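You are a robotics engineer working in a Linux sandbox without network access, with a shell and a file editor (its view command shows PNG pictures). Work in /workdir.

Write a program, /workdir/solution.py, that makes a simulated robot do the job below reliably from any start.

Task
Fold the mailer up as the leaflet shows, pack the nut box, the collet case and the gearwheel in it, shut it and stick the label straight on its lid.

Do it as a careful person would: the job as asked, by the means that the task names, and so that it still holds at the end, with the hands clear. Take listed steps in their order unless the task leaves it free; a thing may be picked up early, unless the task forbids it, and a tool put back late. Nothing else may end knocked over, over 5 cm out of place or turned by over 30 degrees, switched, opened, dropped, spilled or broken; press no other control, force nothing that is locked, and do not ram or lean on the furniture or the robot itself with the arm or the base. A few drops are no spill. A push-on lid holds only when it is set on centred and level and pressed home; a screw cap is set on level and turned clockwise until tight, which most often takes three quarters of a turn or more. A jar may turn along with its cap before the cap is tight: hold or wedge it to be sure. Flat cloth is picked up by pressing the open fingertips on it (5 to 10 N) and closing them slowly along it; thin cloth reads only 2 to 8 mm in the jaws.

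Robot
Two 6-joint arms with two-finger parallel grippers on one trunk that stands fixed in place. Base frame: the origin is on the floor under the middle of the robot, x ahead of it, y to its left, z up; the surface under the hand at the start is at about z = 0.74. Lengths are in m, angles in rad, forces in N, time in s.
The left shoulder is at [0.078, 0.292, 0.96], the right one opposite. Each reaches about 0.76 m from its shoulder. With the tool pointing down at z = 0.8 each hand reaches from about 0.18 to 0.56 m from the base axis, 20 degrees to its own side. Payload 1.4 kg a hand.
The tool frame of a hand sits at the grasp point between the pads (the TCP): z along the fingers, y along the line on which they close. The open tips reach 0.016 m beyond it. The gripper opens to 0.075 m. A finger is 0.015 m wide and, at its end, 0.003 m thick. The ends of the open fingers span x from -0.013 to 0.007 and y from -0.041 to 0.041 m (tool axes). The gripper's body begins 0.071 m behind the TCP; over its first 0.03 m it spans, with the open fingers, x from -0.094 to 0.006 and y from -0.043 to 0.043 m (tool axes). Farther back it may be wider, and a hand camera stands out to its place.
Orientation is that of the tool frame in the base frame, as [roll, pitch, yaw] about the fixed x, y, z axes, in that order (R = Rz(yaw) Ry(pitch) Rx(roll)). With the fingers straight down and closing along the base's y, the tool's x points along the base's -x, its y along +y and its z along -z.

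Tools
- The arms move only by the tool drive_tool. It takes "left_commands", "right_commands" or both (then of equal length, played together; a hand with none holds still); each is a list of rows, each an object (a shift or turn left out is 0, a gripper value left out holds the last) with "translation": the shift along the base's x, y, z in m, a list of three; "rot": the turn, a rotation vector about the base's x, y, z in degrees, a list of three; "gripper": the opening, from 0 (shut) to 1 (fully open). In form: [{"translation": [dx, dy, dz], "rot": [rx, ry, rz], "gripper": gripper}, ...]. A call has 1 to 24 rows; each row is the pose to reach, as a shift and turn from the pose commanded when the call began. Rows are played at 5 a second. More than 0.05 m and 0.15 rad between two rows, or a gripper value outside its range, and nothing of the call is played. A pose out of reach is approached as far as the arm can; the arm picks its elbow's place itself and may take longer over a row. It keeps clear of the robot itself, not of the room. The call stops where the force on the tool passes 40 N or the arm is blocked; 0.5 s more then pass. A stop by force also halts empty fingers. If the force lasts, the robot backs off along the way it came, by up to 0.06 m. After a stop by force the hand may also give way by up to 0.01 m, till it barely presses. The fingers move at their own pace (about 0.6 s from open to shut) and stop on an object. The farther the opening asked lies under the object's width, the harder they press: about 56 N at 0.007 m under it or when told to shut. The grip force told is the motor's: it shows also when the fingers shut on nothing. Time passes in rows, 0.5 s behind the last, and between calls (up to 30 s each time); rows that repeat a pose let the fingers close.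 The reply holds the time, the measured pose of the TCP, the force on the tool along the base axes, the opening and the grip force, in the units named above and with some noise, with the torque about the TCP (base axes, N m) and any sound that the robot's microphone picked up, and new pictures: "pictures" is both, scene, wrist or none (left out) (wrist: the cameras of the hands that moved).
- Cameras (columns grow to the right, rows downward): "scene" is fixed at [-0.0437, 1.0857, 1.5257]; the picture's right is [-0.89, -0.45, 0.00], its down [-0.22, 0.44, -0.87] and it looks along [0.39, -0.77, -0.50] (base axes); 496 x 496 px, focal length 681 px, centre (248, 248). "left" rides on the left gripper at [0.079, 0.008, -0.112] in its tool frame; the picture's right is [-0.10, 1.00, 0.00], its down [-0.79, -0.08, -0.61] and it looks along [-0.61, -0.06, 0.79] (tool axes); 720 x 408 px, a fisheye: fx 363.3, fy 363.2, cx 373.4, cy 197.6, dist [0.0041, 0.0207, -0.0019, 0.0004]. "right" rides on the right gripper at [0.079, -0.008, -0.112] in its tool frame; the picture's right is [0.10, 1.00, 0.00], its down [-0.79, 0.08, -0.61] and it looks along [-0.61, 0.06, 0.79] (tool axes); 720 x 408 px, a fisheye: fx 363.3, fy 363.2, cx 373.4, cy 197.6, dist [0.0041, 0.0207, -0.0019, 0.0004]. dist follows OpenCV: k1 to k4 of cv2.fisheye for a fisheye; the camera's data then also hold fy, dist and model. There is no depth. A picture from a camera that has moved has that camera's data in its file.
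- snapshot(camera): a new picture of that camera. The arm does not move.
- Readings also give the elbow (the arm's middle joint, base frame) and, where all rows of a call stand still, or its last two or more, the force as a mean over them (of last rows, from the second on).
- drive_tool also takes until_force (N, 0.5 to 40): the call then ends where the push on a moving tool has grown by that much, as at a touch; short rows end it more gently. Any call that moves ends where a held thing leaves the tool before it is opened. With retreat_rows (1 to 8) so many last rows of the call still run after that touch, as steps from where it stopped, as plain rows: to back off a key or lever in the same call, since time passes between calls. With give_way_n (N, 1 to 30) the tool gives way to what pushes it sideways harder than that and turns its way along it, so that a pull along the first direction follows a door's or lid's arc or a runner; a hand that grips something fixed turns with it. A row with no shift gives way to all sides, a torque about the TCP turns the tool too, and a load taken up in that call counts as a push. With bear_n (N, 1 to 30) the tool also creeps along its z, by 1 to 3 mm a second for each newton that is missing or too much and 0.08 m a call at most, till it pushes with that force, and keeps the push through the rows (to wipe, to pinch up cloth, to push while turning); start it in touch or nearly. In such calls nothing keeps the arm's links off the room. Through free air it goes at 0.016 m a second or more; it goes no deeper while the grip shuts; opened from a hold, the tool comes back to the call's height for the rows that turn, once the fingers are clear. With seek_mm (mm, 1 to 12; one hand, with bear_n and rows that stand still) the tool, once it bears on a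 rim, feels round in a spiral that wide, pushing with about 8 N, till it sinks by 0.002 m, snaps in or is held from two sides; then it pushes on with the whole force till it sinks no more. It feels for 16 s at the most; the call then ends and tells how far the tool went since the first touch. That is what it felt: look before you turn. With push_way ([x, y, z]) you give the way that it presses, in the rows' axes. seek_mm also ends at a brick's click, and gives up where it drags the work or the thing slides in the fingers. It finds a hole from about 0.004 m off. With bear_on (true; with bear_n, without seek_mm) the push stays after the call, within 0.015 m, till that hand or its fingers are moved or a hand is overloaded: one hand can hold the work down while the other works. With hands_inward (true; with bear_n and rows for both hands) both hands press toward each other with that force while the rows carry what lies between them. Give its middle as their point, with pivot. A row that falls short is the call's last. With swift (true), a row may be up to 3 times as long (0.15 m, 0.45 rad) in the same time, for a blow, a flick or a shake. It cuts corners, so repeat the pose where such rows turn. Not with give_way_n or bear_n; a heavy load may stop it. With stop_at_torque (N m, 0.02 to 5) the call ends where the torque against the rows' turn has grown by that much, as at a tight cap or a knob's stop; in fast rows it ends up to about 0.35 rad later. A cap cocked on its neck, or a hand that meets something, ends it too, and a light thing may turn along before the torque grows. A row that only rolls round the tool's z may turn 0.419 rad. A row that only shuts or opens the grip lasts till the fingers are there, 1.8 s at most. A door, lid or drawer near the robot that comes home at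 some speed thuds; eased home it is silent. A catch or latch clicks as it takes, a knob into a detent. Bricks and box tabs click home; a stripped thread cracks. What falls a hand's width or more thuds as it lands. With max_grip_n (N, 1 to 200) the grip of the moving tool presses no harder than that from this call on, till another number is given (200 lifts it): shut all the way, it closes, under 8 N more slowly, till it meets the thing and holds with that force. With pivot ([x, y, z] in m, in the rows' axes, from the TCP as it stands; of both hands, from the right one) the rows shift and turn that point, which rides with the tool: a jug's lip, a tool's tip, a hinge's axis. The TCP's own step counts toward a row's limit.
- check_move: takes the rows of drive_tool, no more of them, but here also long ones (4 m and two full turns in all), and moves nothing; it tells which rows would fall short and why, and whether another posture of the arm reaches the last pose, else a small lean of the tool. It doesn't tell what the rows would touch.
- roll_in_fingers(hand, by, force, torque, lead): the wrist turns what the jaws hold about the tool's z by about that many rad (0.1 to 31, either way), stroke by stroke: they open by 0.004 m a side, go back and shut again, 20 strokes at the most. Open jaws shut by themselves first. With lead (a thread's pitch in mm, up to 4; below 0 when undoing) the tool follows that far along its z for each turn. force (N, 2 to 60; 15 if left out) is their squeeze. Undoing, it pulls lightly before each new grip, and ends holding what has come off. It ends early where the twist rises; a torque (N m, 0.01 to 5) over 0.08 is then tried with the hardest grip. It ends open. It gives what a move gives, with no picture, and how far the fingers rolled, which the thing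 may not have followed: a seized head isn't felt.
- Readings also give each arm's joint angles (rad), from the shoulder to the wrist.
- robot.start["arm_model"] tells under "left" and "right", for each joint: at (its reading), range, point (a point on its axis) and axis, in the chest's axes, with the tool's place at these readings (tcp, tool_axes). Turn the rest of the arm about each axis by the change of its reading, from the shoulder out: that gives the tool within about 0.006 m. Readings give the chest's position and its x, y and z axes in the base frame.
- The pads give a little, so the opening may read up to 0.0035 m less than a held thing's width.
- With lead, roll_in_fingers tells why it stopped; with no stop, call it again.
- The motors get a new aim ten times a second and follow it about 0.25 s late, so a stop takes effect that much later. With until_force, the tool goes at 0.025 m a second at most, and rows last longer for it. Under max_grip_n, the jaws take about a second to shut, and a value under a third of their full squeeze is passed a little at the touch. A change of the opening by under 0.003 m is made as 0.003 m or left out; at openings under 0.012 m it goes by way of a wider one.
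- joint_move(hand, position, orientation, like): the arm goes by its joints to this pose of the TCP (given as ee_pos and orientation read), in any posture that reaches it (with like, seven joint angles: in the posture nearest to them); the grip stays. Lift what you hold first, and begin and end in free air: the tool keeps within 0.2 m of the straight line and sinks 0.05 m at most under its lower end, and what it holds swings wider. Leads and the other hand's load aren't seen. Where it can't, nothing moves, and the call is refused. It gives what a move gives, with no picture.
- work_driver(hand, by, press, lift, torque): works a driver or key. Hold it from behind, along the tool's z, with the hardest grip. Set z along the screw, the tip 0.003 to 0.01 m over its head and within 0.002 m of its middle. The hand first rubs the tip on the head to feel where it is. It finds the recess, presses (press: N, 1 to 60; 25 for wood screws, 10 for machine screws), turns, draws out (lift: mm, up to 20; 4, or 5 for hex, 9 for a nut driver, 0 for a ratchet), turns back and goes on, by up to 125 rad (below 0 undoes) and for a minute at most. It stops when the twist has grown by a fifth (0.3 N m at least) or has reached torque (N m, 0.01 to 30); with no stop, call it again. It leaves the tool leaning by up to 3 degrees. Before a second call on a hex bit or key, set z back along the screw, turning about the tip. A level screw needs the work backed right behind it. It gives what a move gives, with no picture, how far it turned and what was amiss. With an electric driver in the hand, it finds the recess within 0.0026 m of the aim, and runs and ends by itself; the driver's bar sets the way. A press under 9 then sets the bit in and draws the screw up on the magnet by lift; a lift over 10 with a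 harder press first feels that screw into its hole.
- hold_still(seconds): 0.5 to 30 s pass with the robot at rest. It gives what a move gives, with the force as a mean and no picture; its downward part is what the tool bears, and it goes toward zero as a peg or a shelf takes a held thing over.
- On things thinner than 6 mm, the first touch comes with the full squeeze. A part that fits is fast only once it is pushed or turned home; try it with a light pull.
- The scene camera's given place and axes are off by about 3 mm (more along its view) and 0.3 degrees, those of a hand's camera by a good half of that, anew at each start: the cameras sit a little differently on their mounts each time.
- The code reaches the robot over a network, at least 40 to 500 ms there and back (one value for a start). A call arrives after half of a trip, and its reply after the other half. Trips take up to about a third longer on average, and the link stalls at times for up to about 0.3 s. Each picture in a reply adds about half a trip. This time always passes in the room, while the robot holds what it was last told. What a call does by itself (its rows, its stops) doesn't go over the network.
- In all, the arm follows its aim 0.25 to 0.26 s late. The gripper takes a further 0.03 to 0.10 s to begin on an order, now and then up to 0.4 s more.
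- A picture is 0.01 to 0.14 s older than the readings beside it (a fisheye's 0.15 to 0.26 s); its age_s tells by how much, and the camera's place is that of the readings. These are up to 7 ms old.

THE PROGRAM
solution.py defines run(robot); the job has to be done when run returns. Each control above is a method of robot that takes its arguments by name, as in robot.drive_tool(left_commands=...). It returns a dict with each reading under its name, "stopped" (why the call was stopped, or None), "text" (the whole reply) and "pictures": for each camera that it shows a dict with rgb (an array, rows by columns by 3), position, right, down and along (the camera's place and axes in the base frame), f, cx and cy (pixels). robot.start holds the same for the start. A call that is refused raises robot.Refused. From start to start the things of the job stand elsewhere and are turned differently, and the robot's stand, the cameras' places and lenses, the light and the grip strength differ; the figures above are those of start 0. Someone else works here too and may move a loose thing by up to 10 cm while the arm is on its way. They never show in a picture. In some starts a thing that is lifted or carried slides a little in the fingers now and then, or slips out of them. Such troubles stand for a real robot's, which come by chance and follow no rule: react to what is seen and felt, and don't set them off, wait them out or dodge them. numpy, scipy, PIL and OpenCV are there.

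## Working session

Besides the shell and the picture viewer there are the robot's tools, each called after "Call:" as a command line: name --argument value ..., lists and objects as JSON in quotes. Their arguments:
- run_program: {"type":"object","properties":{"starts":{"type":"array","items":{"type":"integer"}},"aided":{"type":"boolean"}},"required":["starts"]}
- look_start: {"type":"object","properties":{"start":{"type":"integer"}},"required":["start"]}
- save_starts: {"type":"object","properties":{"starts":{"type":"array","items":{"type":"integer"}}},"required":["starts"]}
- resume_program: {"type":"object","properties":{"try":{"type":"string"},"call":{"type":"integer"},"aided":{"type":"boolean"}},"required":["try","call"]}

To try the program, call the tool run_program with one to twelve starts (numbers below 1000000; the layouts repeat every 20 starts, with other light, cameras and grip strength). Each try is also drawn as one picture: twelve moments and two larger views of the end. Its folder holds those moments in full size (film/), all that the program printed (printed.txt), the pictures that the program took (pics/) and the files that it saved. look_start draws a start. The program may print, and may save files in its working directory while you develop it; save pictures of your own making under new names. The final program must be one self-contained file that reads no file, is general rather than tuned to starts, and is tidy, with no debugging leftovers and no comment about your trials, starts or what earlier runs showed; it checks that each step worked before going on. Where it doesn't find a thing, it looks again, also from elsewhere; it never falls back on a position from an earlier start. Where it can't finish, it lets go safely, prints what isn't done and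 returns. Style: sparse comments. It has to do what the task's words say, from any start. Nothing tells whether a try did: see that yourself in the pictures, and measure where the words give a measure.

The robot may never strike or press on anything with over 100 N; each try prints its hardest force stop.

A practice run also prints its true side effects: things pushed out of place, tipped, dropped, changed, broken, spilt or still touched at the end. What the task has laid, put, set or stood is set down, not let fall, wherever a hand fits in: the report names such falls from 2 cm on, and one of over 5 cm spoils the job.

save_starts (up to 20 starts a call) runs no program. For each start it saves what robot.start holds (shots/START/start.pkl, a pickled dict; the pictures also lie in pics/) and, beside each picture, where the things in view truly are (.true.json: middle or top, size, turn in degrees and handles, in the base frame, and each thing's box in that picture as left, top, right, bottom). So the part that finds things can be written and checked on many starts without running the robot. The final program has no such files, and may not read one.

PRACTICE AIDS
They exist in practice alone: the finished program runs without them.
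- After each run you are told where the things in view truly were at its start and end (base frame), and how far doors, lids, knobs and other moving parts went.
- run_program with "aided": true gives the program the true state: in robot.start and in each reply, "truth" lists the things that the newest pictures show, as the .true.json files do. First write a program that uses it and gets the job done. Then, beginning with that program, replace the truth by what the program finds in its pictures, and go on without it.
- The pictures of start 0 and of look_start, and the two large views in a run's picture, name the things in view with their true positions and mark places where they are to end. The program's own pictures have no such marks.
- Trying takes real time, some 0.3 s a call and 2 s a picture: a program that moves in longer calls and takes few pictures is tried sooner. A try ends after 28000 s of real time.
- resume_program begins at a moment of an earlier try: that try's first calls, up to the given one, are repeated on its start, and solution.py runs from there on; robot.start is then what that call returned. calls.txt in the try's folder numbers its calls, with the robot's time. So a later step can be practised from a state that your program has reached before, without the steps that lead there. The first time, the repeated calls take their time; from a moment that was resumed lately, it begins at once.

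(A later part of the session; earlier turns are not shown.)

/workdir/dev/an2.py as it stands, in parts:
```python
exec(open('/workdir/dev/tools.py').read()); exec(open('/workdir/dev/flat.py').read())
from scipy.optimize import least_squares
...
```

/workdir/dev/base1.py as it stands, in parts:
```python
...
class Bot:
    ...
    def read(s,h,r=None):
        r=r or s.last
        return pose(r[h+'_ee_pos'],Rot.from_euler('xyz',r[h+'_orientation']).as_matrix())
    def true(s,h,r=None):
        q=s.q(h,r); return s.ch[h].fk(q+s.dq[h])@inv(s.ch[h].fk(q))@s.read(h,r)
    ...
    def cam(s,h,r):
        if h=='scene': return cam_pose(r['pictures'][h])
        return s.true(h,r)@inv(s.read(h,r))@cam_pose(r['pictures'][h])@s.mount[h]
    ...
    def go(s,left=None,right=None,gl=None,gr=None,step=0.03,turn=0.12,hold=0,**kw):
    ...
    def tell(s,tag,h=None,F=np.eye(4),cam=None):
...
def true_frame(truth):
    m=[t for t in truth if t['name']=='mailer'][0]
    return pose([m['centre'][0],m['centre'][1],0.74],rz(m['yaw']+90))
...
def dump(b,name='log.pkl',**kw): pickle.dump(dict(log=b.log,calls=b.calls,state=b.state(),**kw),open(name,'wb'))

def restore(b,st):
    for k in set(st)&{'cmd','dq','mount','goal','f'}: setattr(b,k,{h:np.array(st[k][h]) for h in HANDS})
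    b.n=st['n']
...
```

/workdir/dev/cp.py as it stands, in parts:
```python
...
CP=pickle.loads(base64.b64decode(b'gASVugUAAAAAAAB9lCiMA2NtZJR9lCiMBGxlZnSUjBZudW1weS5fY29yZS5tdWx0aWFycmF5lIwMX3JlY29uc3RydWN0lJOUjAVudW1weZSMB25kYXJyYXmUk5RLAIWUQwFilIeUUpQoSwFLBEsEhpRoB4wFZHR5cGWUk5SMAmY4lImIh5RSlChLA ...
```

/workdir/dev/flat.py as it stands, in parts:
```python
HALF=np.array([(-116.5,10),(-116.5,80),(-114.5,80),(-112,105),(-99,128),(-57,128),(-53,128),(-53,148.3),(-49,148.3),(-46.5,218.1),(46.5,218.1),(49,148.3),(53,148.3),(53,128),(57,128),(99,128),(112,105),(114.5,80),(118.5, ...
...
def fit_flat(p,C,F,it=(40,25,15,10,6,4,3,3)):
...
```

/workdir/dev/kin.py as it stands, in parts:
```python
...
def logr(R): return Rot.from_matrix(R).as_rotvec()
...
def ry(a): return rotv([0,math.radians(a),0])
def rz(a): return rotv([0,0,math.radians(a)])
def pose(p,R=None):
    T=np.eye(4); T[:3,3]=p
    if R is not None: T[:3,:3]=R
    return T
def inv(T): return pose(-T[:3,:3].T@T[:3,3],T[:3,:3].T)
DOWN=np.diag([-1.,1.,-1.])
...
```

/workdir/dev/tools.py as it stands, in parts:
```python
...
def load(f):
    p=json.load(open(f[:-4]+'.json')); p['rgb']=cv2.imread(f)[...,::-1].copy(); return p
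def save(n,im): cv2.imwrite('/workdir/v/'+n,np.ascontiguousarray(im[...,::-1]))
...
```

```bash
cd /workdir; cat dev/kin.py dev/cam.py dev/flat.py dev/arm.py dev/tools.py dev/mk dev/m.py; cat dev/e5.py
```

```text
import numpy as np, cv2, math
from scipy.spatial.transform import Rotation as Rot

def rotv(v): return Rot.from_rotvec(np.asarray(v,float)).as_matrix()
def logr(R): return Rot.from_matrix(R).as_rotvec()
def rx(a): return rotv([math.radians(a),0,0])
def ry(a): return rotv([0,math.radians(a),0])
def rz(a): return rotv([0,0,math.radians(a)])
def pose(p,R=None):
    T=np.eye(4); T[:3,3]=p
    if R is not None: T[:3,:3]=R
    return T
def inv(T): return pose(-T[:3,:3].T@T[:3,3],T[:3,:3].T)
DOWN=np.diag([-1.,1.,-1.])
J=[0,1,3,4,5,6]
class Chain:
    def __init__(s,m,chest):
        s.q0=np.array(m['at'])[J]; s.lim=np.array(m['range'])[J]
        s.pt=np.array(m['point'])[J]+chest; s.ax=np.array(m['axis'])[J]
        s.ax/=np.linalg.norm(s.ax,axis=1)[:,None]
        s.T0=pose(np.array(m['tcp'])+chest,Rot.from_matrix(np.array(m['tool_axes']).T).as_matrix())
    def fk(s,q,full=False):
        T=np.eye(4); P=[];A=[]
        for i in range(6):
            P.append(T[:3,:3]@s.pt[i]+T[:3,3]); A.append(T[:3,:3]@s.ax[i])
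            R=cv2.Rodrigues(s.ax[i]*(q[i]-s.q0[i]))[0]
            T=T@pose(s.pt[i]-R@s.pt[i],R)
        T=T@s.T0
        return (T,np.array(P),np.array(A)) if full else T
    def jac(s,q):
        T,P,A=s.fk(q,True)
        return T,np.vstack([np.cross(A,T[:3,3]-P).T,A.T])
    def ik(s,G,q,n=40):
        q=np.array(q,float)
        for _ in range(n):
            T,Jm=s.jac(q)
            e=np.r_[G[:3,3]-T[:3,3],0.2*cv2.Rodrigues(G[:3,:3]@T[:3,:3].T)[0].ravel()]
            if np.linalg.norm(e)<1e-5: break
            Jm[3:]*=0.2
            dq=np.linalg.solve(Jm.T@Jm+1e-5*np.eye(6),Jm.T@e)
            q=np.clip(q+dq/max(1,np.abs(dq).max()/0.4),s.lim[:,0],s.lim[:,1])
        return q,np.linalg.norm(e)
def cam_pose(p):
    R=np.array([p['right'],p['down'],p['along']],float).T
    u,_,vt=np.linalg.svd(R)
    return pose(p['position'],u@vt)
def project(p,X,C):
    Y=(np.asarray(X,float)-C[:3,3])@C[:3,:3]
    if p.get('model')=='fisheye':
        r=np.hypot(Y[...,0],Y[...,1])+1e-12; t=np.arctan2(r,Y[...,2]); k=p['dist']; t2=t*t
        d=t*(1+t2*(k[0]+t2*(k[1]+t2*(k[2]+t2*k[3]))))/r
        return np.stack([p['cx']+p['f']*d*Y[...,0],p['cy']+p['fy']*d*Y[...,1]],-1)
    z=np.maximum(Y[...,2],1e-3)
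    return np.stack([p['cx']+p['f']*Y[...,0]/z,p['cy']+p['f']*Y[...,1]/z],-1)
def rays(p,uv,C):
    uv=np.asarray(uv,float)
    x=(uv[...,0]-p['cx'])/p['f']; y=(uv[...,1]-p['cy'])/p.get('fy',p['f'])
    if p.get('model')=='fisheye':
        d=np.hypot(x,y)+1e-12; t=d.copy(); k=p['dist']
        for _ in range(8):
            t2=t*t; t=d/(1+t2*(k[0]+t2*(k[1]+t2*(k[2]+t2*k[3]))))
        v=np.stack([np.sin(t)*x/d,np.sin(t)*y/d,np.cos(t)],-1)
    else:
        v=np.stack([x,y,np.ones_like(x)],-1); v/=np.linalg.norm(v,axis=-1,keepdims=True)
    return v@C[:3,:3].T
def on_plane(p,uv,C,z):
    v=rays(p,uv,C); return C[:3,3]+v*((z-C[2,3])/v[...,2])[...,None]
def top_view(p,C,F,x0,x1,y0,y1,res):
    X,Y=np.meshgrid(np.arange(x1,x0,-res),np.arange(y1,y0,-res),indexing='ij')
    P=np.stack([X,Y,0*X],-1)@F[:3,:3].T+F[:3,3]
    uv=project(p,P,C).astype(np.float32)
    return cv2.remap(p['rgb'],uv[...,0],uv[...,1],cv2.INTER_CUBIC)
HALF=np.array([(-116.5,10),(-116.5,80),(-114.5,80),(-112,105),(-99,128),(-57,128),(-53,128),(-53,148.3),(-49,148.3),(-46.5,218.1),(46.5,218.1),(49,148.3),(53,148.3),(53,128),(57,128),(99,128),(112,105),(114.5,80),(118.5,76),(121,83),(128,97),(141,113),(157,125),(165,128),(190,128),(209,72.5),(215.5,72.5),(215.5,68),(258,68),(266,65),(272,59),(275,50),(275,0)])*1e-3
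def outline(step=0.005):
    P=[];N=[]
    for sg in(1,-1):
        for a,b in zip(HALF[:-1],HALF[1:]):
            L=np.linalg.norm(b-a)
            if L<0.011: continue
            t=(b-a)/L; n=np.array([-t[1],t[0]])
            for u in np.linspace(0.003,L-0.003,max(2,int(L/step))):
                P.append((a+t*u)*[1,sg]); N.append(n*[1,sg])
    return np.array(P),np.array(N)
def cardness(rgb):
    f=cv2.GaussianBlur(rgb.astype(np.float32),(0,0),0.7)
    return (f[...,0]-f[...,1])/(f.sum(-1)+30), f.sum(-1)/3
def fit_flat(p,C,F,it=(40,25,15,10,6,4,3,3)):
    P,N=outline(); P3=np.c_[P,np.full(len(P),0.0005)]@F[:3,:3].T+F[:3,3]; N3=np.c_[N,0*N[:,0]]@F[:3,:3].T
    f=cv2.GaussianBlur(p['rgb'].astype(np.float32),(0,0),0.7); H,W=f.shape[:2]
    card=f[...,0]-f[...,1]; br=f.sum(-1)/3
    C=C.copy()
    for w in it:
        uv=project(p,P3,C); T3=np.cross([0,0,1],N3); t=project(p,P3+1e-3*T3,C)-uv; n=np.c_[t[:,1],-t[:,0]]; n/=np.linalg.norm(n,axis=1)[:,None]
        n*=np.sign(((project(p,P3+1e-3*N3,C)-uv)*n).sum(1))[:,None]
        s=np.arange(-w-3,w+3.1,0.5); Q=(uv[:,None]+s[None,:,None]*n[:,None]).astype(np.float32)
        v=cv2.remap(card,Q[...,0],Q[...,1],cv2.INTER_LINEAR); b=cv2.remap(br,Q[...,0],Q[...,1],cv2.INTER_LINEAR)
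        g=v[:,:-4]-v[:,4:]; ss=s[2:-2]
        k=np.clip(g[:,4:-4].argmax(1)+4,5,len(ss)-6); i=np.arange(len(k))
        wg=np.maximum(np.stack([g[i,k+j] for j in range(-4,5)],1)-0.4*g[i,k][:,None],0)+1e-9
        d=ss[k]+0.5*(wg*np.arange(-4,5)).sum(1)/wg.sum(1)
        ok=(g[i,k]>15)&(v[i,k+6]<-15)&(v[i,k-2]>5)&(uv[:,0]>4)&(uv[:,0]<W-5)&(uv[:,1]>4)&(uv[:,1]<H-5)
        tg=uv+d[:,None]*n
        for _ in range(3):
            u0=project(p,P3,C); r=((tg-u0)*n).sum(1); Jm=[]
            for j in range(6):
                e=np.zeros(6); e[j]=1e-5
                Jm.append(((project(p,P3,C@pose(e[:3],rotv(e[3:])))-u0)*n).sum(1)/1e-5)
            Jm=np.array(Jm).T; wt=ok/(1+(r/(0.25*w))**2)
            Hs=Jm.T@(Jm*wt[:,None])
            e=np.linalg.solve(Hs+np.diag([1e4*w]*3+[1e3*w]*3),Jm.T@(wt*r)); C=C@pose(e[:3],rotv(e[3:]))
    return C,r,ok,uv,Hs
ARM={'left': {'at': [0.41068, 0.06301, 0.0, 1.5865, 1.49226, 1.56853, 0.41225], 'range': [[-2.58309, 3.01942], [-1.53589, 2.05949], [0.0, 0.0], [0.03491, 3.05433], [-1.53589, 1.53589], [0.03491, 3.10669], [-2.05949, 2.05949]], 'point': [[0.06, 0.3, -0.0409], [0.0783, 0.292, 0.0], [0.0783, 0.292, 0.0], [0.0936, 0.2854, 0.2635], [0.3218, 0.186, 0.304], [0.358, 0.1702, 0.23], [0.3218, 0.1859, 0.1947]], 'axis': [[0.0, 0.0, -1.0], [0.3992, 0.9169, 0.0], [0.0, 0.0, 0.0], [0.3992, 0.9169, 0.0], [0.3992, 0.9169, 0.0], [0.9169, -0.3992, -0.0002], [0.0011, 0.002, 1.0]], 'slides': [False, False, False, False, False, False, False], 'tcp': [0.2776, 0.1856, 0.0638], 'tool_axes': [[-1.0, -0.0016, 0.0011], [-0.0016, 1.0, -0.002], [-0.0011, -0.002, -1.0]]}, 'right': {'at': [0.58381, 0.34767, 0.0, 1.4762, 1.31772, 1.56556, 0.58207], 'range': [[-2.58309, 3.01942], [-1.53589, 2.05949], [0.0, 0.0], [0.03491, 3.05433], [-1.53589, 1.53589], [0.03491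, 3.10669], [-2.05949, 2.05949]], 'point': [[0.06, -0.3, -0.0409], [0.0767, -0.289, 0.0], [0.0767, -0.289, 0.0], [0.1517, -0.2394, 0.2482], [0.3622, -0.1004, 0.245], [0.3951, -0.0786, 0.171], [0.3621, -0.1002, 0.1357]], 'axis': [[0.0, 0.0, 1.0], [-0.5512, 0.8344, 0.0], [0.0, 0.0, 0.0], [-0.5512, 0.8344, 0.0], [-0.5512, 0.8344, 0.0], [-0.8344, -0.5512, -0.0001], [-0.0028, 0.0044, -1.0]], 'slides': [False, False, False, False, False, False, False], 'tcp': [0.3177, -0.0997, 0.0048], 'tool_axes': [[-1.0, -0.0017, 0.0028], [-0.0017, 1.0, 0.0044], [-0.0028, 0.0044, -1.0]]}}
import json,pickle,glob,sys
exec(open('/workdir/dev/kin.py').read()); exec(open('/workdir/dev/cam.py').read())
np.set_printoptions(suppress=True,precision=4,linewidth=200)
def load(f):
    p=json.load(open(f[:-4]+'.json')); p['rgb']=cv2.imread(f)[...,::-1].copy(); return p
def save(n,im): cv2.imwrite('/workdir/v/'+n,np.ascontiguousarray(im[...,::-1]))
S0=pickle.load(open('/workdir/shots/0/start.pkl','rb'))
CH={h:Chain(S0['arm_model'][h],np.array(S0['chest position'])) for h in('left','right')}
#!/bin/bash
# mk [cp.pkl] files...
cd /workdir/dev
if [[ $1 == *.pkl ]]; then python3 -c "
import pickle,base64;print('import pickle,base64\nCP=pickle.loads(base64.b64decode(%r))'%base64.b64encode(open('$1','rb').read()))" > cp.py; shift; else echo > cp.py; fi
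cat kin.py cam.py flat.py arm.py base1.py cp.py "$@" > ../solution.py; python3 -m py_compile ../solution.py
import sys,cv2,numpy as np
# m.py out cols scale files...
out,cols,sc=sys.argv[1],int(sys.argv[2]),float(sys.argv[3])
ims=[]
for f in sys.argv[4:]:
    im=cv2.imread(f)
    if im is None: continue
    im=cv2.resize(im,None,fx=sc,fy=sc,interpolation=cv2.INTER_CUBIC if sc>1 else cv2.INTER_AREA)
    cv2.putText(im,f.split('/')[-1][:-4],(4,14),0,0.5,(0,255,255),1); ims.append(im)
H=max(i.shape[0] for i in ims);W=max(i.shape[1] for i in ims)
rows=(len(ims)+cols-1)//cols
o=np.zeros((rows*H,cols*W,3),np.uint8)
for k,i in enumerate(ims): o[k//cols*H:k//cols*H+i.shape[0],k%cols*W:k%cols*W+i.shape[1]]=i
cv2.imwrite(out,o)
def run(robot):
    b=Bot(robot); rng=np.random.default_rng(1); out=[]
    b.go(left=aim([0.3,0.25,0.88],-30,10),right=aim([0.3,-0.25,0.88],30,10),gl=0,gr=0,hold=2)
    q={h:b.ch[h].ik(b.cmd[h],b.q(h))[0] for h in HANDS}; q0=dict(q)
    for k in range(70):
        P={}
        sc=[0.06,0.01,0.004,0.02][k%4]
        for h in HANDS:
            qn=q[h]+sc*rng.normal(size=6)*[1,1,1,2,2,2]-0.2*(q[h]-q0[h])*(k%4==0)
            P[h]=[b.ch[h].fk(q[h]+(qn-q[h])*u) for u in([.25,.5,.75,1,1] if k%8<4 else [.25,.5,.75,1])]; q[h]=qn
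        b.path(P); out.append({h:(q[h],b.ch[h].ik(b.read(h),q[h])[0],b.last[h+'_wrist_force']) for h in HANDS})
    pickle.dump(out,open('fric.pkl','wb'))
```

View /workdir/start0/pics/000_scene.png

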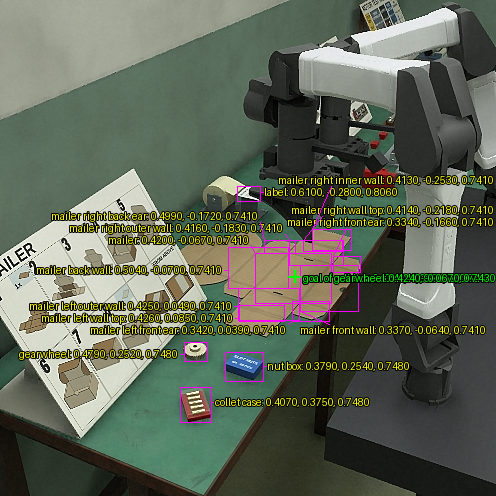

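```bash
cd /workdir; cat dev/e4.py; ls v; ls runs/013_start9 runs/013_start9/film; cat runs/013_start9/printed.txt | tail -30; cat runs/012_start9/printed.txt | tail -30
```

```text
def run(robot):
    b=Bot(robot); restore(b,CP); F=CP['F']
    V=lambda *v:F[:3,:3]@v
    def P(xa,za,tilt,op,y=-30):
        R=ry(tilt)@rz(90)@DOWN; b.at['right']=np.array([-0.003,-op/2e3,0.016])
        return F@pose(np.array([xa,y,za])/1e3-R@b.at['right'],R)
    b.go(right=P(-46,40,-1.5,75),gr=1,hold=2)
    b.go(right=P(-46,6,-1.5,75),hold=1)
    b.go(right=P(-46,3,-1.5,75),hold=1); b.tell('above','right',F)
    b.go(right=P(-39,3,-1.5,75),hold=1); b.tell('in','right',F,'right')
    b.go(right=P(-39,1,-1.5,75),fr=V(0,0,-14),hold=3,ramp=3); b.tell('press','right',F,'right')
    b.go(gr=0,hold=5,max_grip_n=4); b.tell('sq','right',F,'right')
    for tilt in(2,6,10,15,20,25,30,35,40,45):
        b.go(right=P(-39,1,tilt,b.last['right_opening']*1e3),hold=1,turn=0.03); b.tell(f'{tilt}','right',F,'right')
        if b.last['right_opening']<0.02: break
    b.go(gr=0,hold=8,max_grip_n=10); b.tell('sq','right',F,'right')
    b.go(right=P(-45,3,10,60),gr=0.8,hold=3,fr=V(0,0,0)); b.tell(f'open','right',F,'right')
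    b.go(right=P(-45,80,0,75),gr=1,hold=3); b.tell(f'up','right',F,'right')
    dump(b,F=F)
a.png
scenes0.png
scenes1.png
runs/013_start9:
calls.txt
film
film.png
log.pkl
pics
printed.txt
solution.py

runs/013_start9/film:
00_28s.png
01_28s.png
02_34s.png
03_34s.png
04_45s.png
05_45s.png
06_50s.png
07_50s.png
08_56s.png
09_56s.png
10_58s.png
11_58s.png
above n=15 tip [-82.4 -30.6   2.9] lag [-1.   0.6 -0.9] F [ 0.   0.  -0.5] op 75.0 g 0.2 rot [ 0.1 -0.2  0. ]
in n=17 tip [-78.  -30.9   1.9] lag [1.5 0.9 0.1] F [ 0.   0.  -0.1] op 75.0 g 0.1 rot [-0.1  0.   0. ] | M [0.38, -0.086, 0.742] -84.0 0
press n=19 tip [-81.4 -29.9  -0.7] lag [ 4.7 -0.1  0.7] F [  0.4   0.3 -14.4] op 75.0 g 0.0 rot [0.  1.  0.1] | M [0.38, -0.086, 0.741] -84.0 0
sq n=21 tip [-80.9 -29.9  -0.8] lag [ 4.2 -0.   0.7] F [  0.4   0.4 -14.4] op 73.1 g 5.2 rot [0.  1.  0.1] | M [0.38, -0.086, 0.741] -84.0 0
2 n=23 tip [-80.2 -30.5   0.8] lag [4.6 0.5 1.4] F [ -0.1   0.4 -13.7] op 72.9 g 5.4 rot [ 0.   0.3 -0. ] | M [0.38, -0.086, 0.741] -84.0 0 | fw 3
6 n=25 tip [-74.7 -30.6   2.4] lag [-0.6  0.5  2.2] F [ -0.4   0.8 -12.7] op 58.5 g 0.6 rot [-0.2  0.1  0. ] | M [0.38, -0.086, 0.741] -84.0 0
10 n=27 tip [-64.2 -28.6   1.8] lag [-3.4 -1.4  3.9] F [ -0.7   0.8 -11.8] op 31.6 g 0.2 rot [ 0.1 -0.9  0.4] | M [0.38, -0.086, 0.742] -84.0 0
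15 n=29 tip [-48.5 -29.3  -1.4] lag [-5.5 -0.6  5.9] F [ -0.6   0.8 -11.1] op 0.0 g 38.7 rot [ 0.4 -1.1  0.1] | M [0.38, -0.086, 0.742] -84.0 0
sq n=31 tip [-49.  -28.6  -1.4] lag [-5.  -1.3  5.9] F [ -0.5   0.8 -11.2] op 0.0 g 38.4 rot [ 0.4 -1.1  0.3] | M [0.38, -0.086, 0.742] -84.0 0
open n=33 tip [-77.6 -30.8   6.8] lag [2.9 0.8 1.1] F [0.3 0.  0.7] op 59.5 g 0.1 rot [-0.1  0.6 -0. ] | M [0.38, -0.086, 0.742] -84.0 0
up n=35 tip [-82.7 -29.5  78.9] lag [ 0.1 -0.4  1.1] F [-0.  -0.1  0.7] op 74.5 g 0.0 rot [0.1 0.3 0.1] | M [0.38, -0.086, 0.742] -84.0 0
above n=14 tip [-80.9 -30.5   4.4] lag [-0.5  0.5 -0.8] F [ 0.1  0.  -0.5] op 75.0 g 0.1 rot [ 0.  -0.1 -0.1]
above n=15 tip [-80.6 -30.2   0.6] lag [-0.9  0.2 -1. ] F [ 0.2  0.  -0.7] op 75.0 g 0.0 rot [ 0.  -0.1 -0.1]
press n=17 tip [-83.7 -29.8  -1.3] lag [ 2.1 -0.1  1.9] F [ -0.2   0.4 -11. ] op 75.0 g 0.1 rot [0.3 0.5 0. ] | M [0.38, -0.086, 0.741] -84.0 0
-2 71 n=19 tip [-82.3 -29.6  -1. ] lag [ 2.7 -0.4  1.7] F [ -0.1   0.4 -11.3] op 71.7 g 3.0 rot [0.1 0.5 0.1] | M [0.38, -0.086, 0.741] -84.0 0
-2 67 n=21 tip [-83.1 -30.1  -0.8] lag [3.9 0.1 1.5] F [  0.    0.4 -11.6] op 66.6 g 0.3 rot [ 0.   0.6 -0. ] | M [0.381, -0.085, 0.742] -84.0 0
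-2 63 n=23 tip [-84.  -30.3  -1. ] lag [4.7 0.3 1.7] F [  0.1   0.3 -11.5] op 63.8 g 4.8 rot [ 0.   0.9 -0.1] | M [0.381, -0.085, 0.742] -84.0 0 | fw 1
1 63 n=25 tip [-83.7 -30.6   0.5] lag [4.5 0.6 2. ] F [ -0.    0.4 -11.1] op 63.6 g 3.5 rot [ 0.1  0.8 -0.1] | M [0.381, -0.085, 0.742] -84.0 0 | fw 4
5 60 n=27 tip [-84.2 -30.6   2.7] lag [5.1 0.6 2.1] F [  0.    0.4 -11. ] op 60.9 g 6.9 rot [-0.   0.8 -0.2] | M [0.381, -0.085, 0.741] -84.0 0 | fw 8
10 60 n=29 tip [-83.6 -30.7   5.6] lag [4.9 0.7 2.1] F [  0.1   0.5 -10.8] op 60.9 g 6.7 rot [-0.2  0.8 -0.2] | M [0.381, -0.085, 0.741] -84.0 0 | fw 13
15 57 n=31 tip [-84.1 -30.7   7.1] lag [6.1 0.7 3.5] F [ 0.1  0.4 -9.8] op 56.6 g 0.0 rot [ 0.2  0.8 -0.2] | M [0.382, -0.085, 0.742] -84.0 0
20 57 n=33 tip [-83.  -30.6   9.2] lag [5.9 0.6 4.1] F [ 0.3  0.4 -9.5] op 56.4 g 0.1 rot [ 0.   0.8 -0.3] | M [0.382, -0.085, 0.742] -84.0 0
25 50 n=35 tip [-79.  -31.   10.1] lag [11.8  1.   1.8] F [  1.2   0.2 -10.1] op 50.0 g 0.0 rot [-0.1  2.2 -0.3] | M [0.382, -0.085, 0.742] -84.0 0
25 35 n=37 tip [-72.5 -31.2   6.6] lag [12.1  1.1  2.1] F [  1.3   0.3 -10. ] op 34.3 g 0.0 rot [-0.4  2.3 -0.2] | M [0.382, -0.085, 0.742] -84.0 0
20 20 n=39 tip [-66.7 -30.8   2.7] lag [12.5  0.9  2.2] F [  1.4   0.  -10.4] op 19.7 g 0.0 rot [ 0.1  3.  -0.6] | M [0.382, -0.085, 0.742] -84.0 0
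10 8 n=41 tip [-61.4 -30.6   0.2] lag [12.6  0.7  2.2] F [  1.2  -0.1 -11.1] op 7.1 g 0.0 rot [ 0.2  3.1 -0.6] | M [0.382, -0.085, 0.742] -84.0 0
open n=43 tip [-78.3 -32.    7. ] lag [3.4 1.9 0.9] F [0.5 0.1 0.5] op 60.4 g 0.1 rot [-0.3  1.1  0.1] | M [0.383, -0.085, 0.742] -84.0 0
up n=45 tip [-81.7 -30.9  79.1] lag [-0.9  0.9  0.9] F [-0.1  0.1  0.8] op 75.0 g 0.0 rot [-0.   0.4  0.2] | M [0.383, -0.085, 0.742] -84.0 0
```

```bash
cd /workdir/dev; cat > e4.py <<'EOF'
def run(robot):
    b=Bot(robot); restore(b,CP); F=CP['F']
    V=lambda *v:F[:3,:3]@v
    def P(xa,za,tilt,op,y=-30,w=1):
        R=ry(tilt)@rz(90)@DOWN; a=np.array([-0.003,-op/2e3,0.016]); b.at['right']=a*[1,w,1]
        return F@pose(np.array([xa,y,za])/1e3-R@a,R)
    def see(tag):
        b.tell(tag,'right',F,'right'); p=b.last['pictures']['right']; C0=b.cam('right',b.last)
        t=true_frame(b.last['truth'])
        C,res,ok,uv,Hs=fit_flat(p,C0,t@pose([0,0,0.0025]),it=(20,10,6,4,3,3))
        T=inv(t)@C@inv(C0)@b.true('right'); op=b.last['right_opening']
        print('      cam: A',np.round(1e3*(T@[-0.003,-op/2,0.016,1])[:3],1),'B',np.round(1e3*(T@[-0.003,op/2,0.016,1])[:3],1),ok.sum(),'err rot',np.round(np.degrees(F[:3,:3].T@logr(C[:3,:3]@C0[:3,:3].T)),1))
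    b.go(right=P(-42,40,-3,75),gr=1,hold=2)
    b.go(right=P(-44,8,-3,75),hold=1); see('above')
    b.go(right=P(-44,3,-3,75,w=0),fr=V(0,0,-3),hold=2); see('touch')
    b.go(gr=0,hold=5,max_grip_n=4); see('sq')
    op=b.last['right_opening']*1e3
    b.go(right=P(-44,3,-3,op,w=0.6),fr=V(0,0,-18),hold=3,ramp=3); see('press')
    b.go(gr=0,hold=5,max_grip_n=8); see('sq')
    for tilt in(0,4,8,12,16,20,25,30,35,40,45):
        b.go(right=P(-44,3,tilt,b.last['right_opening']*1e3),hold=1,turn=0.03); see(f'{tilt}')
        if b.last['right_opening']<0.05: break
    b.go(right=P(-45,3,10,60),gr=0.8,hold=3,fr=V(0,0,0)); b.tell(f'open','right',F,'right')
    b.go(right=P(-45,80,0,75),gr=1,hold=3); b.tell(f'up','right',F,'right')
    dump(b,F=F)
EOF
./mk ../runs/006_start9/cp_cal.pkl e4.py
```

```text
(no output)
```

Call:
resume_program --try "006_start9" --call 12 --aided true

```text
start 9: the program ran to its end; ended at 52 s after 17 calls; force stops 0; side effects: none; picture: runs/014_start9/film.png
truly, at the start (base frame, m): mailer middle [0.38, -0.086, 0.741], turned -84.0 degrees; nut box middle [0.446, 0.284, 0.748], turned 22.0 degrees; mailer inside top [0.384, -0.085, 0.743], turned -84.0 degrees; collet case middle [0.367, 0.377, 0.748], turned -94.0 degrees; gearwheel middle [0.304, 0.219, 0.748], turned -131.0 degrees; label middle [0.56, -0.28, 0.806], turned -90.0 degrees; mailer left inner wall middle [0.36, 0.1, 0.741], turned to -0.0 degrees (shut 90.0, open 0.0); mailer front wall middle [0.296, -0.095, 0.741], turned to 0.0 degrees (shut 90.0, open 0.0); mailer left wall top middle [0.364, 0.065, 0.741], turned to -0.0 degrees (shut 90.0, open 0.0); mailer left front ear middle [0.287, 0.007, 0.741], turned to -0.0 degrees (shut 90.0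, open 0.0); mailer left outer wall middle [0.367, 0.03, 0.741], turned to -0.0 degrees (shut 90.0, open 0.0); mailer right front ear middle [0.308, -0.197, 0.741], turned to -0.0 degrees (shut 90.0, open 0.0); mailer left back ear middle [0.451, 0.025, 0.741], turned to 0.0 degrees (shut 90.0, open 0.0); mailer right outer wall middle [0.392, -0.201, 0.741], turned to -0.0 degrees (shut 90.0, open 0.0); mailer back wall middle [0.463, -0.077, 0.741], turned to -0.0 degrees (shut 90.0, open 0.0); leaflet middle [0.634, 0.293, 0.873], turned -91.0 degrees
truly, at the end (base frame, m): mailer middle [0.382, -0.085, 0.742], turned -84.0 degrees; nut box middle [0.446, 0.284, 0.748], turned 22.0 degrees; mailer inside top [0.386, -0.084, 0.743], turned -84.0 degrees; collet case middle [0.367, 0.377, 0.748], turned -94.0 degrees; gearwheel middle [0.304, 0.219, 0.748], turned -131.0 degrees; label middle [0.56, -0.28, 0.806], turned -90.0 degrees; mailer front wall middle [0.299, -0.094, 0.742], turned to 0.0 degrees (shut 90.0, open 0.0); mailer right front ear middle [0.311, -0.196, 0.742], turned to 0.0 degrees (shut 90.0, open 0.0); mailer right outer wall middle [0.395, -0.2, 0.742], turned to 0.0 degrees (shut 90.0, open 0.0); mailer left front ear middle [0.289, 0.008, 0.742], turned to 0.0 degrees (shut 90.0, open 0.0); mailer right wall top middle [0.399, -0.236, 0.742], turned to -0.0 degrees (shut 90.0, open 0.0); mailer back wall middle [0.466, -0.076, 0.742], turned to -0.0 degrees (shut 90.0, open 0.0); mailer right inner wall middle [0.402, -0.271, 0.742], turned to -0.0 degrees (shut 90.0, open 0.0); mailer left outer wall middle [0.37, 0.03, 0.742], turned to 0.0 degrees (shut 90.0, open 0.0); mailer right back ear middle [0.476, -0.178, 0.742], turned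 to 0.0 degrees (shut 90.0, open 0.0); mailer left wall top middle [0.366, 0.066, 0.742], turned to -0.0 degrees (shut 90.0, open 0.0)
truly, parts that move: mailer left inner wall turns from 90 (shut) to 0 (open) degrees: -0 at the start, -0 to -0 on the way, -0 at the end; mailer front wall turns from 90 (shut) to 0 (open) degrees: 0 at the start, 0 to 0.2 on the way, 0 at the end; mailer left wall top turns from 90 (shut) to 0 (open) degrees: -0 at the start, -0 to -0 on the way, -0 at the end; mailer left front ear turns from 90 (shut) to 0 (open) degrees: -0 at the start, -0 to -0 on the way, 0 at the end; mailer left outer wall turns from 90 (shut) to 0 (open) degrees: -0 at the start, -0 to -0 on the way, 0 at the end; mailer right front ear turns from 90 (shut) to 0 (open) degrees: -0 at the start, -0 to -0 on the way, 0 at the end; mailer left back ear turns from 90 (shut) to 0 (open) degrees: 0 at the start, 0 to 0 on the way, 0 at the end; mailer right outer wall turns from 90 (shut) to 0 (open) degrees: -0 at the start, -0 to -0 on the way, 0 at the end
above n=15 tip [-80.1 -30.4   7.4] lag [-1.3  0.3 -1.5] F [ 0.1  0.2 -1.1] op 75.0 g 0.0 rot [-0.2 -0.4 -0.2] | M [0.38, -0.086, 0.741] -84.0 0
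      cam: A [-41.2 -33.3  10.7] B [-116.1  -32.9    6.3] 64 err rot [-0.1  0.1 -0.2]
touch n=17 tip [-82.3 -30.6   0. ] lag [0.9 0.6 0.9] F [-0.1  0.1 -2.2] op 75.0 g 0.1 rot [ 0.1  0.  -0.2] | M [0.38, -0.086, 0.741] -84.0 0
      cam: A [-43.4 -33.4   3.5] B [-118.3  -33.    -0.2] 51 err rot [-0.1  0.1 -0.1]
sq n=19 tip [-86.  -31.4  -0.1] lag [4.3 1.3 1. ] F [ 0.3  0.1 -2.7] op 52.2 g 3.6 rot [-0.2  0.7 -0.3] | M [0.383, -0.085, 0.742] -84.0 0
      cam: A [-62.8 -33.6   3.1] B [-115.   -33.3    1.1] 62 err rot [-0.2  0.2 -0.1]
press n=21 tip [-86.9 -31.4  -0.6] lag [16.   1.4  2.2] F [  1.1   0.  -18.9] op 52.2 g 2.9 rot [-0.1  3.2 -0.3] | M [0.383, -0.085, 0.742] -84.0 0
      cam: A [-62.7 -33.5   2.9] B [-114.9  -33.2    2.9] 66 err rot [-0.4 -0.2 -0.1]
sq n=23 tip [-86.3 -31.1  -0.5] lag [15.3  1.2  2.1] F [  1.2  -0.  -18.9] op 44.2 g 4.6 rot [ 0.1  3.4 -0.1] | M [0.383, -0.085, 0.742] -84.0 0
      cam: A [-65.9 -33.2   2.9] B [-110.1  -33.2    3. ] 70 err rot [-0.5 -0.2 -0. ]
0 n=25 tip [-72.7 -31.1  -0.5] lag [6.1 1.2 3.4] F [ -0.    0.6 -16.4] op 15.5 g 0.0 rot [0.2 1.6 0.1] | M [0.383, -0.085, 0.742] -84.0 0
      cam: A [-66.6 -35.1   3. ] B [-82.1 -35.2   3.5] 66 err rot [-0.2  0.  -0. ]
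open n=27 tip [-76.9 -30.2   7.4] lag [2.2 0.1 0.5] F [ 0.3 -0.   0.2] op 59.7 g 0.1 rot [-0.1  0.5 -0.1] | M [0.382, -0.085, 0.742] -84.0 0
up n=29 tip [-81.3 -29.8  78.9] lag [-1.2 -0.2  1.1] F [-0.2  0.1  0.8] op 74.6 g 0.0 rot [-0.   0.1  0.1] | M [0.382, -0.085, 0.742] -84.0 0
```

```bash
cd /workdir/dev; python3 - <<'EOF'
s=open('e4.py').read()
a=s.index("    b.go(right=P(-42,40"); e=s.index("    b.go(right=P(-45,3,10,60)")
s=s[:a]+'''    b.go(right=P(-42,40,-3,75),gr=1,hold=2)
    b.go(right=P(-44,8,-3,75),hold=1)
    b.go(right=P(-44,3,-3,75,w=0),fr=V(0,0,-3),hold=1)
    b.go(right=P(-44,3,-3,75,w=0.6),fr=V(0,0,-20),hold=3,ramp=3); see('press')
    b.go(gr=0,hold=5,max_grip_n=7); see('sq')
    op=b.last['right_opening']*1e3
    b.go(right=P(-44,3,-3,op,w=1),hold=2); see('shift')
    for tilt in(0,4,8,12,16,20,25,30,35,40,45):
        b.go(right=P(-44,3,tilt,b.last['right_opening']*1e3),hold=1,turn=0.03); see(f'{tilt}')
        if b.last['right_opening']<0.05: break
'''+s[e:]
open('e4.py','w').write(s)
EOF
./mk ../runs/006_start9/cp_cal.pkl e4.py
```

```text
(no output)
```

Call:
resume_program --try "006_start9" --call 12 --aided true

```text
start 9: the program ran to its end; ended at 66 s after 35 calls; force stops 1, the hardest at 47 N; side effects: none; picture: runs/015_start9/film.png
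truly, at the start (base frame, m): mailer middle [0.38, -0.086, 0.741], turned -84.0 degrees; nut box middle [0.446, 0.284, 0.748], turned 22.0 degrees; mailer inside top [0.384, -0.085, 0.743], turned -84.0 degrees; collet case middle [0.367, 0.377, 0.748], turned -94.0 degrees; gearwheel middle [0.304, 0.219, 0.748], turned -131.0 degrees; label middle [0.56, -0.28, 0.806], turned -90.0 degrees; mailer left inner wall middle [0.36, 0.1, 0.741], turned to -0.0 degrees (shut 90.0, open 0.0); mailer front wall middle [0.296, -0.095, 0.741], turned to 0.0 degrees (shut 90.0, open 0.0); mailer left wall top middle [0.364, 0.065, 0.741], turned to -0.0 degrees (shut 90.0, open 0.0); mailer left front ear middle [0.287, 0.007, 0.741], turned to -0.0 degrees (shut 90.0, open 0.0); mailer left outer wall middle [0.367, 0.03, 0.741], turned to -0.0 degrees (shut 90.0, open 0.0); mailer right front ear middle [0.308, -0.197, 0.741], turned to -0.0 degrees (shut 90.0, open 0.0); mailer left back ear middle [0.451, 0.025, 0.741], turned to 0.0 degrees (shut 90.0, open 0.0); mailer right outer wall middle [0.392, -0.201, 0.741], turned to -0.0 degrees (shut 90.0, open 0.0); mailer back wall middle [0.463, -0.077, 0.741], turned to -0.0 degrees (shut 90.0, open 0.0); leaflet middle [0.634, 0.293, 0.873], turned -91.0 degrees
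truly, at the end (base frame, m): mailer middle [0.383, -0.085, 0.742], turned -84.0 degrees; nut box middle [0.446, 0.284, 0.748], turned 22.0 degrees; mailer inside top [0.386, -0.085, 0.743], turned -84.0 degrees; collet case middle [0.367, 0.377, 0.748], turned -94.0 degrees; gearwheel middle [0.304, 0.219, 0.748], turned -131.0 degrees; label middle [0.56, -0.28, 0.806], turned -90.0 degrees; mailer front wall middle [0.3, -0.094, 0.749], turned to 13.8 degrees (shut 90.0, open 0.0); mailer right front ear middle [0.312, -0.196, 0.749], turned to 0.0 degrees (shut 90.0, open 0.0); mailer right outer wall middle [0.395, -0.2, 0.742], turned to 0.0 degrees (shut 90.0, open 0.0); mailer left front ear middle [0.29, 0.008, 0.749], turned to 0.0 degrees (shut 90.0, open 0.0); mailer right wall top middle [0.399, -0.236, 0.742], turned to 0.0 degrees (shut 90.0, open 0.0); mailer back wall middle [0.466, -0.076, 0.742], turned to -0.0 degrees (shut 90.0, open 0.0); mailer right inner wall middle [0.403, -0.271, 0.742], turned to 0.0 degrees (shut 90.0, open 0.0); mailer left outer wall middle [0.37, 0.03, 0.742], turned to 0.0 degrees (shut 90.0, open 0.0); mailer right back ear middle [0.476, -0.178, 0.742], turned to 0.0 degrees (shut 90.0, open 0.0); mailer left wall top middle [0.366, 0.066, 0.742], turned to 0.0 degrees (shut 90.0, open 0.0)
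truly, parts that move: mailer left inner wall turns from 90 (shut) to 0 (open) degrees: -0 at the start, -0 to -0 on the way, -0 at the end; mailer front wall turns from 90 (shut) to 0 (open) degrees: 0 at the start, 0 to 42.8 on the way, 13.8 at the end; mailer left wall top turns from 90 (shut) to 0 (open) degrees: -0 at the start, -0 to -0 on the way, 0 at the end; mailer left front ear turns from 90 (shut) to 0 (open) degrees: -0 at the start, -0 to -0 on the way, 0 at the end; mailer left outer wall turns from 90 (shut) to 0 (open) degrees: -0 at the start, -0 to 0.1 on the way, 0 at the end; mailer right front ear turns from 90 (shut) to 0 (open) degrees: -0 at the start, -0 to -0 on the way, 0 at the end; mailer left back ear turns from 90 (shut) to 0 (open) degrees: 0 at the start, 0 to 0 on the way, 0 at the end; mailer right outer wall turns from 90 (shut) to 0 (open) degrees: -0 at the start, -0 to 0.1 on the way, 0 at the end
3  -42.5   18.6] 50 err rot [1.9 0.6 2.1]
20 n=33 tip [-82.4 -31.9   9.7] lag [9.5 1.6 2.9] F [  0.4   0.9 -18. ] op 60.5 g 5.3 rot [-0.8  1.7  0.5] | M [0.38, -0.086, 0.741] -84.0 0 | fw 23
      cam: A [-53.4 -37.3   4.2] B [-109.5  -38.5   27. ] 44 err rot [0.5 0.4 0.7]
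25 n=35 tip [-81.1 -31.9  11.9] lag [9.3 1.6 3. ] F [  0.5   1.  -17.8] op 60.5 g 5.2 rot [-0.8  1.3  0.5] | M [0.38, -0.086, 0.741] -84.0 0 | fw 28
      cam: A [-51.  -38.7   0.3] B [-105.1  -41.    27.3] 32 err rot [1.6 0.2 1.5]
30 n=37 tip [-79.4 -32.   14. ] lag [8.8 1.8 3.2] F [  0.8   1.  -17.7] op 60.5 g 5.2 rot [-0.7  1.5  0.7] | M [0.38, -0.086, 0.741] -84.0 0 | fw 33
      cam: A [-53.3 -35.1   2. ] B [-105.1  -35.5   33.2] 3 err rot [-0.1 -0.5  0.1]
35 n=39 tip [-78.  -32.2  15.7] lag [8.9 2.  3.5] F [  1.    1.  -17.4] op 60.5 g 5.0 rot [-0.7  1.2  0.7] | M [0.38, -0.086, 0.741] -84.0 0 | fw 38
      cam: A [-55.5 -32.6  -0.8] B [-104.3  -32.9   34.9] 0 err rot [0. 0. 0.]
40 n=41 tip [-76.  -32.5  17.2] lag [8.5 2.2 4. ] F [  1.3   1.1 -17.2] op 60.5 g 5.0 rot [-0.6  1.3  0.9] | M [0.38, -0.086, 0.741] -84.0 0 | fw 43
      cam: A [-55.2 -32.8  -1.3] B [-100.6  -33.2   38.6] 0 err rot [0. 0. 0.]
  unreachable right [ 0.3269 -0.1252  0.7754] 0.0137 [ 0.5504  1.1653  1.1027  1.5359  1.2712 -1.2372]
  unreachable right [ 0.3278 -0.1251  0.7757] 0.0305 [ 0.5462  1.2026  1.0421  1.5359  1.2646 -1.2492]
  unreachable right [ 0.3278 -0.1251  0.7757] 0.0305 [ 0.5462  1.2026  1.0421  1.5359  1.2646 -1.2492]
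  TEXT 42 ['stops so far: 1, the hardest at 47 N', 'stopped in row 4 (right hand): the force on the tool passed its limit at 47 N (the readings are from after the stop); the commanded pose is now the measured one']
  STOP stopped in row 4 (right hand): the force on the tool passed its limit at 47 N (the readings are from after the stop); the commanded pose is now the measured one
45 n=43 tip [-78.6 -32.2  23.1] lag [0. 0. 0.] F [ 0. -0. -0.] op 59.5 g 0.0 rot [0. 0. 0.] | M [0.381, -0.085, 0.742] -84.0 0 | fw 18
      cam: A [-60.4 -34.9   4. ] B [-102.8  -32.3   45.7] 0 err rot [0. 0. 0.]
  TEXT 44 ['stops so far: 1, the hardest at 47 N']
open n=45 tip [-80.5 -34.5   6.8] lag [5.4 4.3 1.1] F [0.5 0.3 0.9] op 60.2 g 0.0 rot [-0.4  1.5  1.9] | M [0.381, -0.085, 0.742] -84.0 0 | fw 12
  TEXT 46 ['stops so far: 1, the hardest at 47 N']
up n=47 tip [-78.9 -30.9  72.7] lag [-3.6  0.9  7.2] F [-2.4  0.3  5.6] op 75.0 g 0.0 rot [-0.2 -0.5  2.5] | M [0.383, -0.085, 0.742] -84.0 0 | fw 14
```

```bash
cd /workdir; head -18 runs/015_start9/printed.txt; ls runs/015_start9/pics | head -40
```

```text
press n=17 tip [-85.2 -29.6  -2. ] lag [ 3.3 -0.2  2.9] F [ -0.2   0.6 -18.5] op 74.5 g 0.1 rot [0.5 1.3 0.2] | M [0.38, -0.086, 0.741] -84.0 0
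      cam: A [-43.6 -35.3   3.6] B [-118.1  -35.9    1.1] 49 err rot [-0.5 -0.3  0.2]
sq n=19 tip [-87.2 -30.2  -2. ] lag [5.4 0.3 2.9] F [ -0.2   0.6 -18.8] op 60.7 g 5.9 rot [0.3 1.  0.2] | M [0.38, -0.086, 0.742] -84.0 0
      cam: A [-53.4 -36.8   4.9] B [-114.1  -37.8    2.7] 51 err rot [-0.4 -0.   0.7]
shift n=21 tip [-86.9 -30.9  -1.5] lag [12.   0.9  2.8] F [  0.5   0.3 -20. ] op 60.7 g 6.1 rot [-0.1  2.1  0. ] | M [0.38, -0.086, 0.742] -84.0 0 | fw 1
      cam: A [-53.7 -36.4   4.3] B [-114.4  -37.3    3.3] 51 err rot [-0.2 -0.1  0.7]
0 n=23 tip [-86.4 -31.   -0.2] lag [11.5  0.9  3. ] F [  0.3   0.4 -19.4] op 60.5 g 5.9 rot [-0.4  2.   0.1] | M [0.38, -0.086, 0.742] -84.0 0 | fw 4
      cam: A [-53.2 -33.6   2. ] B [-113.7  -34.1    3.9] 53 err rot [-0.1 -0.3  0.3]
4 n=25 tip [-86.  -31.1   1.9] lag [11.3  1.   2.9] F [  0.2   0.5 -19. ] op 60.5 g 4.8 rot [-0.4  1.9  0.1] | M [0.38, -0.086, 0.742] -84.0 0 | fw 8
      cam: A [-53.2 -31.8   0.2] B [-113.4  -32.1    6.1] 51 err rot [ 0.4 -0.3  0.1]
8 n=27 tip [-85.3 -31.1   4. ] lag [10.9  1.   2.9] F [  0.1   0.6 -18.7] op 60.5 g 5.4 rot [-0.3  1.7  0.2] | M [0.38, -0.086, 0.741] -84.0 0 | fw 12
      cam: A [-51.4 -37.9   0.9] B [-111.   -39.6   11.1] 52 err rot [1.  0.1 1.3]
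12 n=29 tip [-84.3 -31.4   6.2] lag [10.2  1.3  2.6] F [  0.2   0.7 -18.6] op 60.5 g 5.5 rot [-0.6  1.9  0.3] | M [0.38, -0.086, 0.741] -84.0 0 | fw 16
      cam: A [-50.4 -39.    0.3] B [-109.   -41.3   15.1] 55 err rot [1.4 0.3 1.7]
16 n=31 tip [-83.6 -31.5   7.8] lag [10.   1.4  2.9] F [  0.2   0.8 -18.1] op 60.5 g 5.8 rot [-0.5  1.6  0.4] | M [0.38, -0.086, 0.741] -84.0 0 | fw 19
      cam: A [-48.9 -39.5  -0.2] B [-106.3  -42.5   18.6] 50 err rot [1.9 0.6 2.1]
20 n=33 tip [-82.4 -31.9   9.7] lag [9.5 1.6 2.9] F [  0.4   0.9 -18. ] op 60.5 g 5.3 rot [-0.8  1.7  0.5] | M [0.38, -0.086, 0.741] -84.0 0 | fw 23
      cam: A [-53.4 -37.3   4.2] B [-109.5  -38.5   27. ] 44 err rot [0.5 0.4 0.7]
024_right.json
024_right.png
027_right.json
027_right.png
029_right.json
029_right.png
031_right.json
031_right.png
033_right.json
033_right.png
036_right.json
036_right.png
038_right.json
038_right.png
040_right.json
040_right.png
042_right.json
042_right.png
045_right.json
045_right.png
047_right.json
047_right.png
049_right.json
049_right.png
051_right.json
051_right.png
054_right.json
054_right.png
056_right.json
056_right.png
058_right.json
058_right.png
```

```bash
cd /workdir; python3 dev/m.py v/a.png 2 0.9 runs/015_start9/pics/{027,042,051,058}_right.png
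```

```text
(no output)
```

View /workdir/v/a.png

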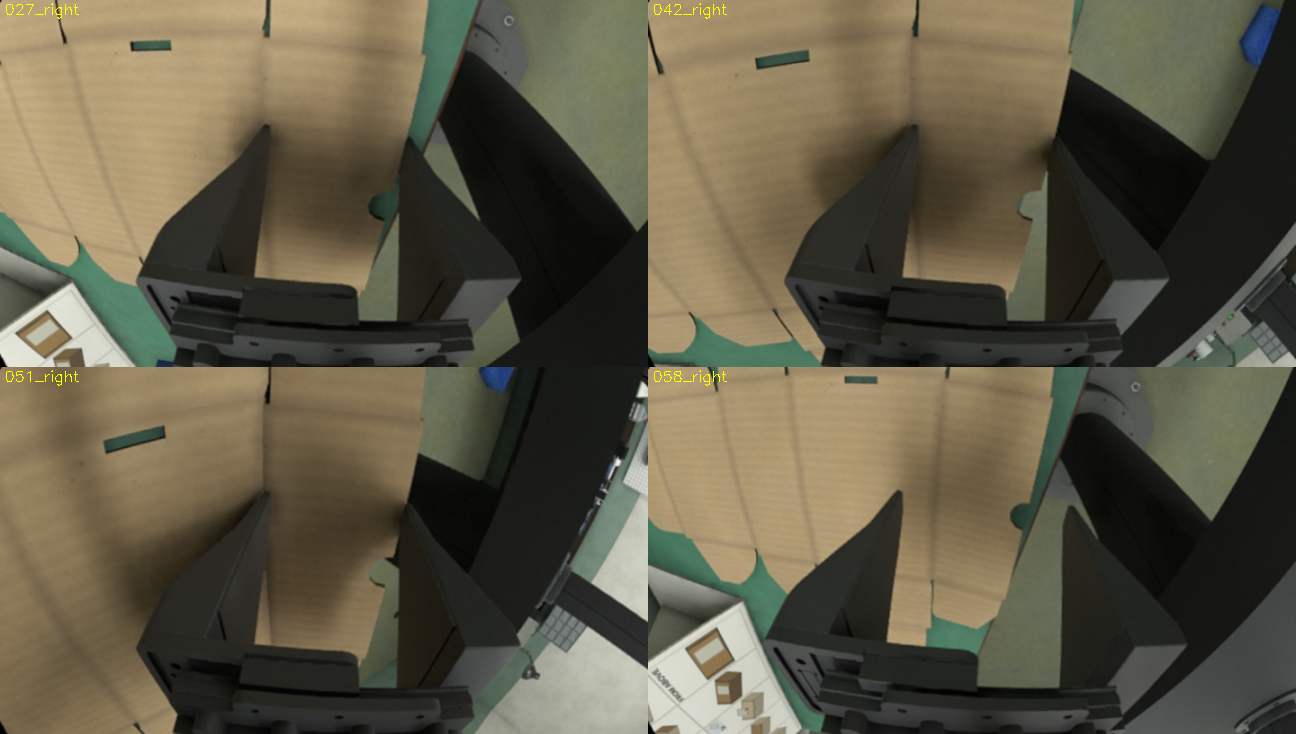

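```bash
cd /workdir
cat > dev/lay.py <<'EOF'
exec(open('/workdir/dev/tools.py').read())
exec(open('/workdir/dev/flat.py').read())
L={}
for s in range(20):
    d={}
    for f in glob.glob(f'/workdir/shots/{s}/pics/*.true.json'):
        j=json.load(open(f)); j=j if isinstance(j,list) else j.get('things',j)
        for t in j: d[t['name']]=t
    L[s]=d
if __name__=='__main__':
    print(L[0]['leaflet'],L[0]['label'],L[0]['gearwheel'])
    out=np.full((4*330,5*330,3),255,np.uint8)
    for s,d in L.items():
        im=out[s//5*330:s//5*330+330,s%5*330:s%5*330+330]
        px=lambda P:np.int32(np.c_[165-(np.array(P)[:,1]-0.05)*300,300-np.array(P)[:,0]*330])
        def box(t,c):
            R=rz(t['yaw'])[:2,:2]; z=t['size']; P=np.array([[1,1],[1,-1],[-1,-1],[-1,1]])*np.array(z[:2])/2@R.T+t['centre'][:2]; cv2.polylines(im,[px(P)],True,c,1)
        for k,c in(('nut box',(0,0,255)),('collet case',(255,0,0)),('gearwheel',(150,150,0)),('label',(0,0,0)),('leaflet',(0,150,0))):
            if k in d: box(d[k],c)
        if 'mailer' in d:
            m=d['mailer']; P=np.r_[HALF,HALF[::-1]*[1,-1]]@rz(m['yaw']+90)[:2,:2].T+m['centre'][:2]; cv2.polylines(im,[px(P)],True,(160,100,30),1)
        if 'label' in d:
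            for x in(-0.32,0.13): cv2.polylines(im,[px([[d['label']['centre'][0]+x,0.6],[d['label']['centre'][0]+x,-0.5]])],False,(120,120,120),1)
        for y in(0.3,-0.3): cv2.circle(im,px([[0.06,y]])[0],4,(0,0,0),-1)
        cv2.circle(im,px([[0.35,0]])[0],2,(255,0,255),-1)
        cv2.putText(im,str(s),(4,14),0,0.5,(0,0,0),1)
        print(s,*[f"{k[:6]} {np.round(d[k]['centre'][:2],2)} {d[k]['yaw']:.0f}" if k in d else '-' for k in('mailer','label','leaflet')])
    save('a.png',out)
EOF
python3 dev/lay.py
```

```text
Traceback (most recent call last):
  File "/workdir/dev/lay.py", line 11, in <module>
    print(L[0]['leaflet'],L[0]['label'],L[0]['gearwheel'])
          ~~~~^^^^^^^^^^^
KeyError: 'leaflet'
```

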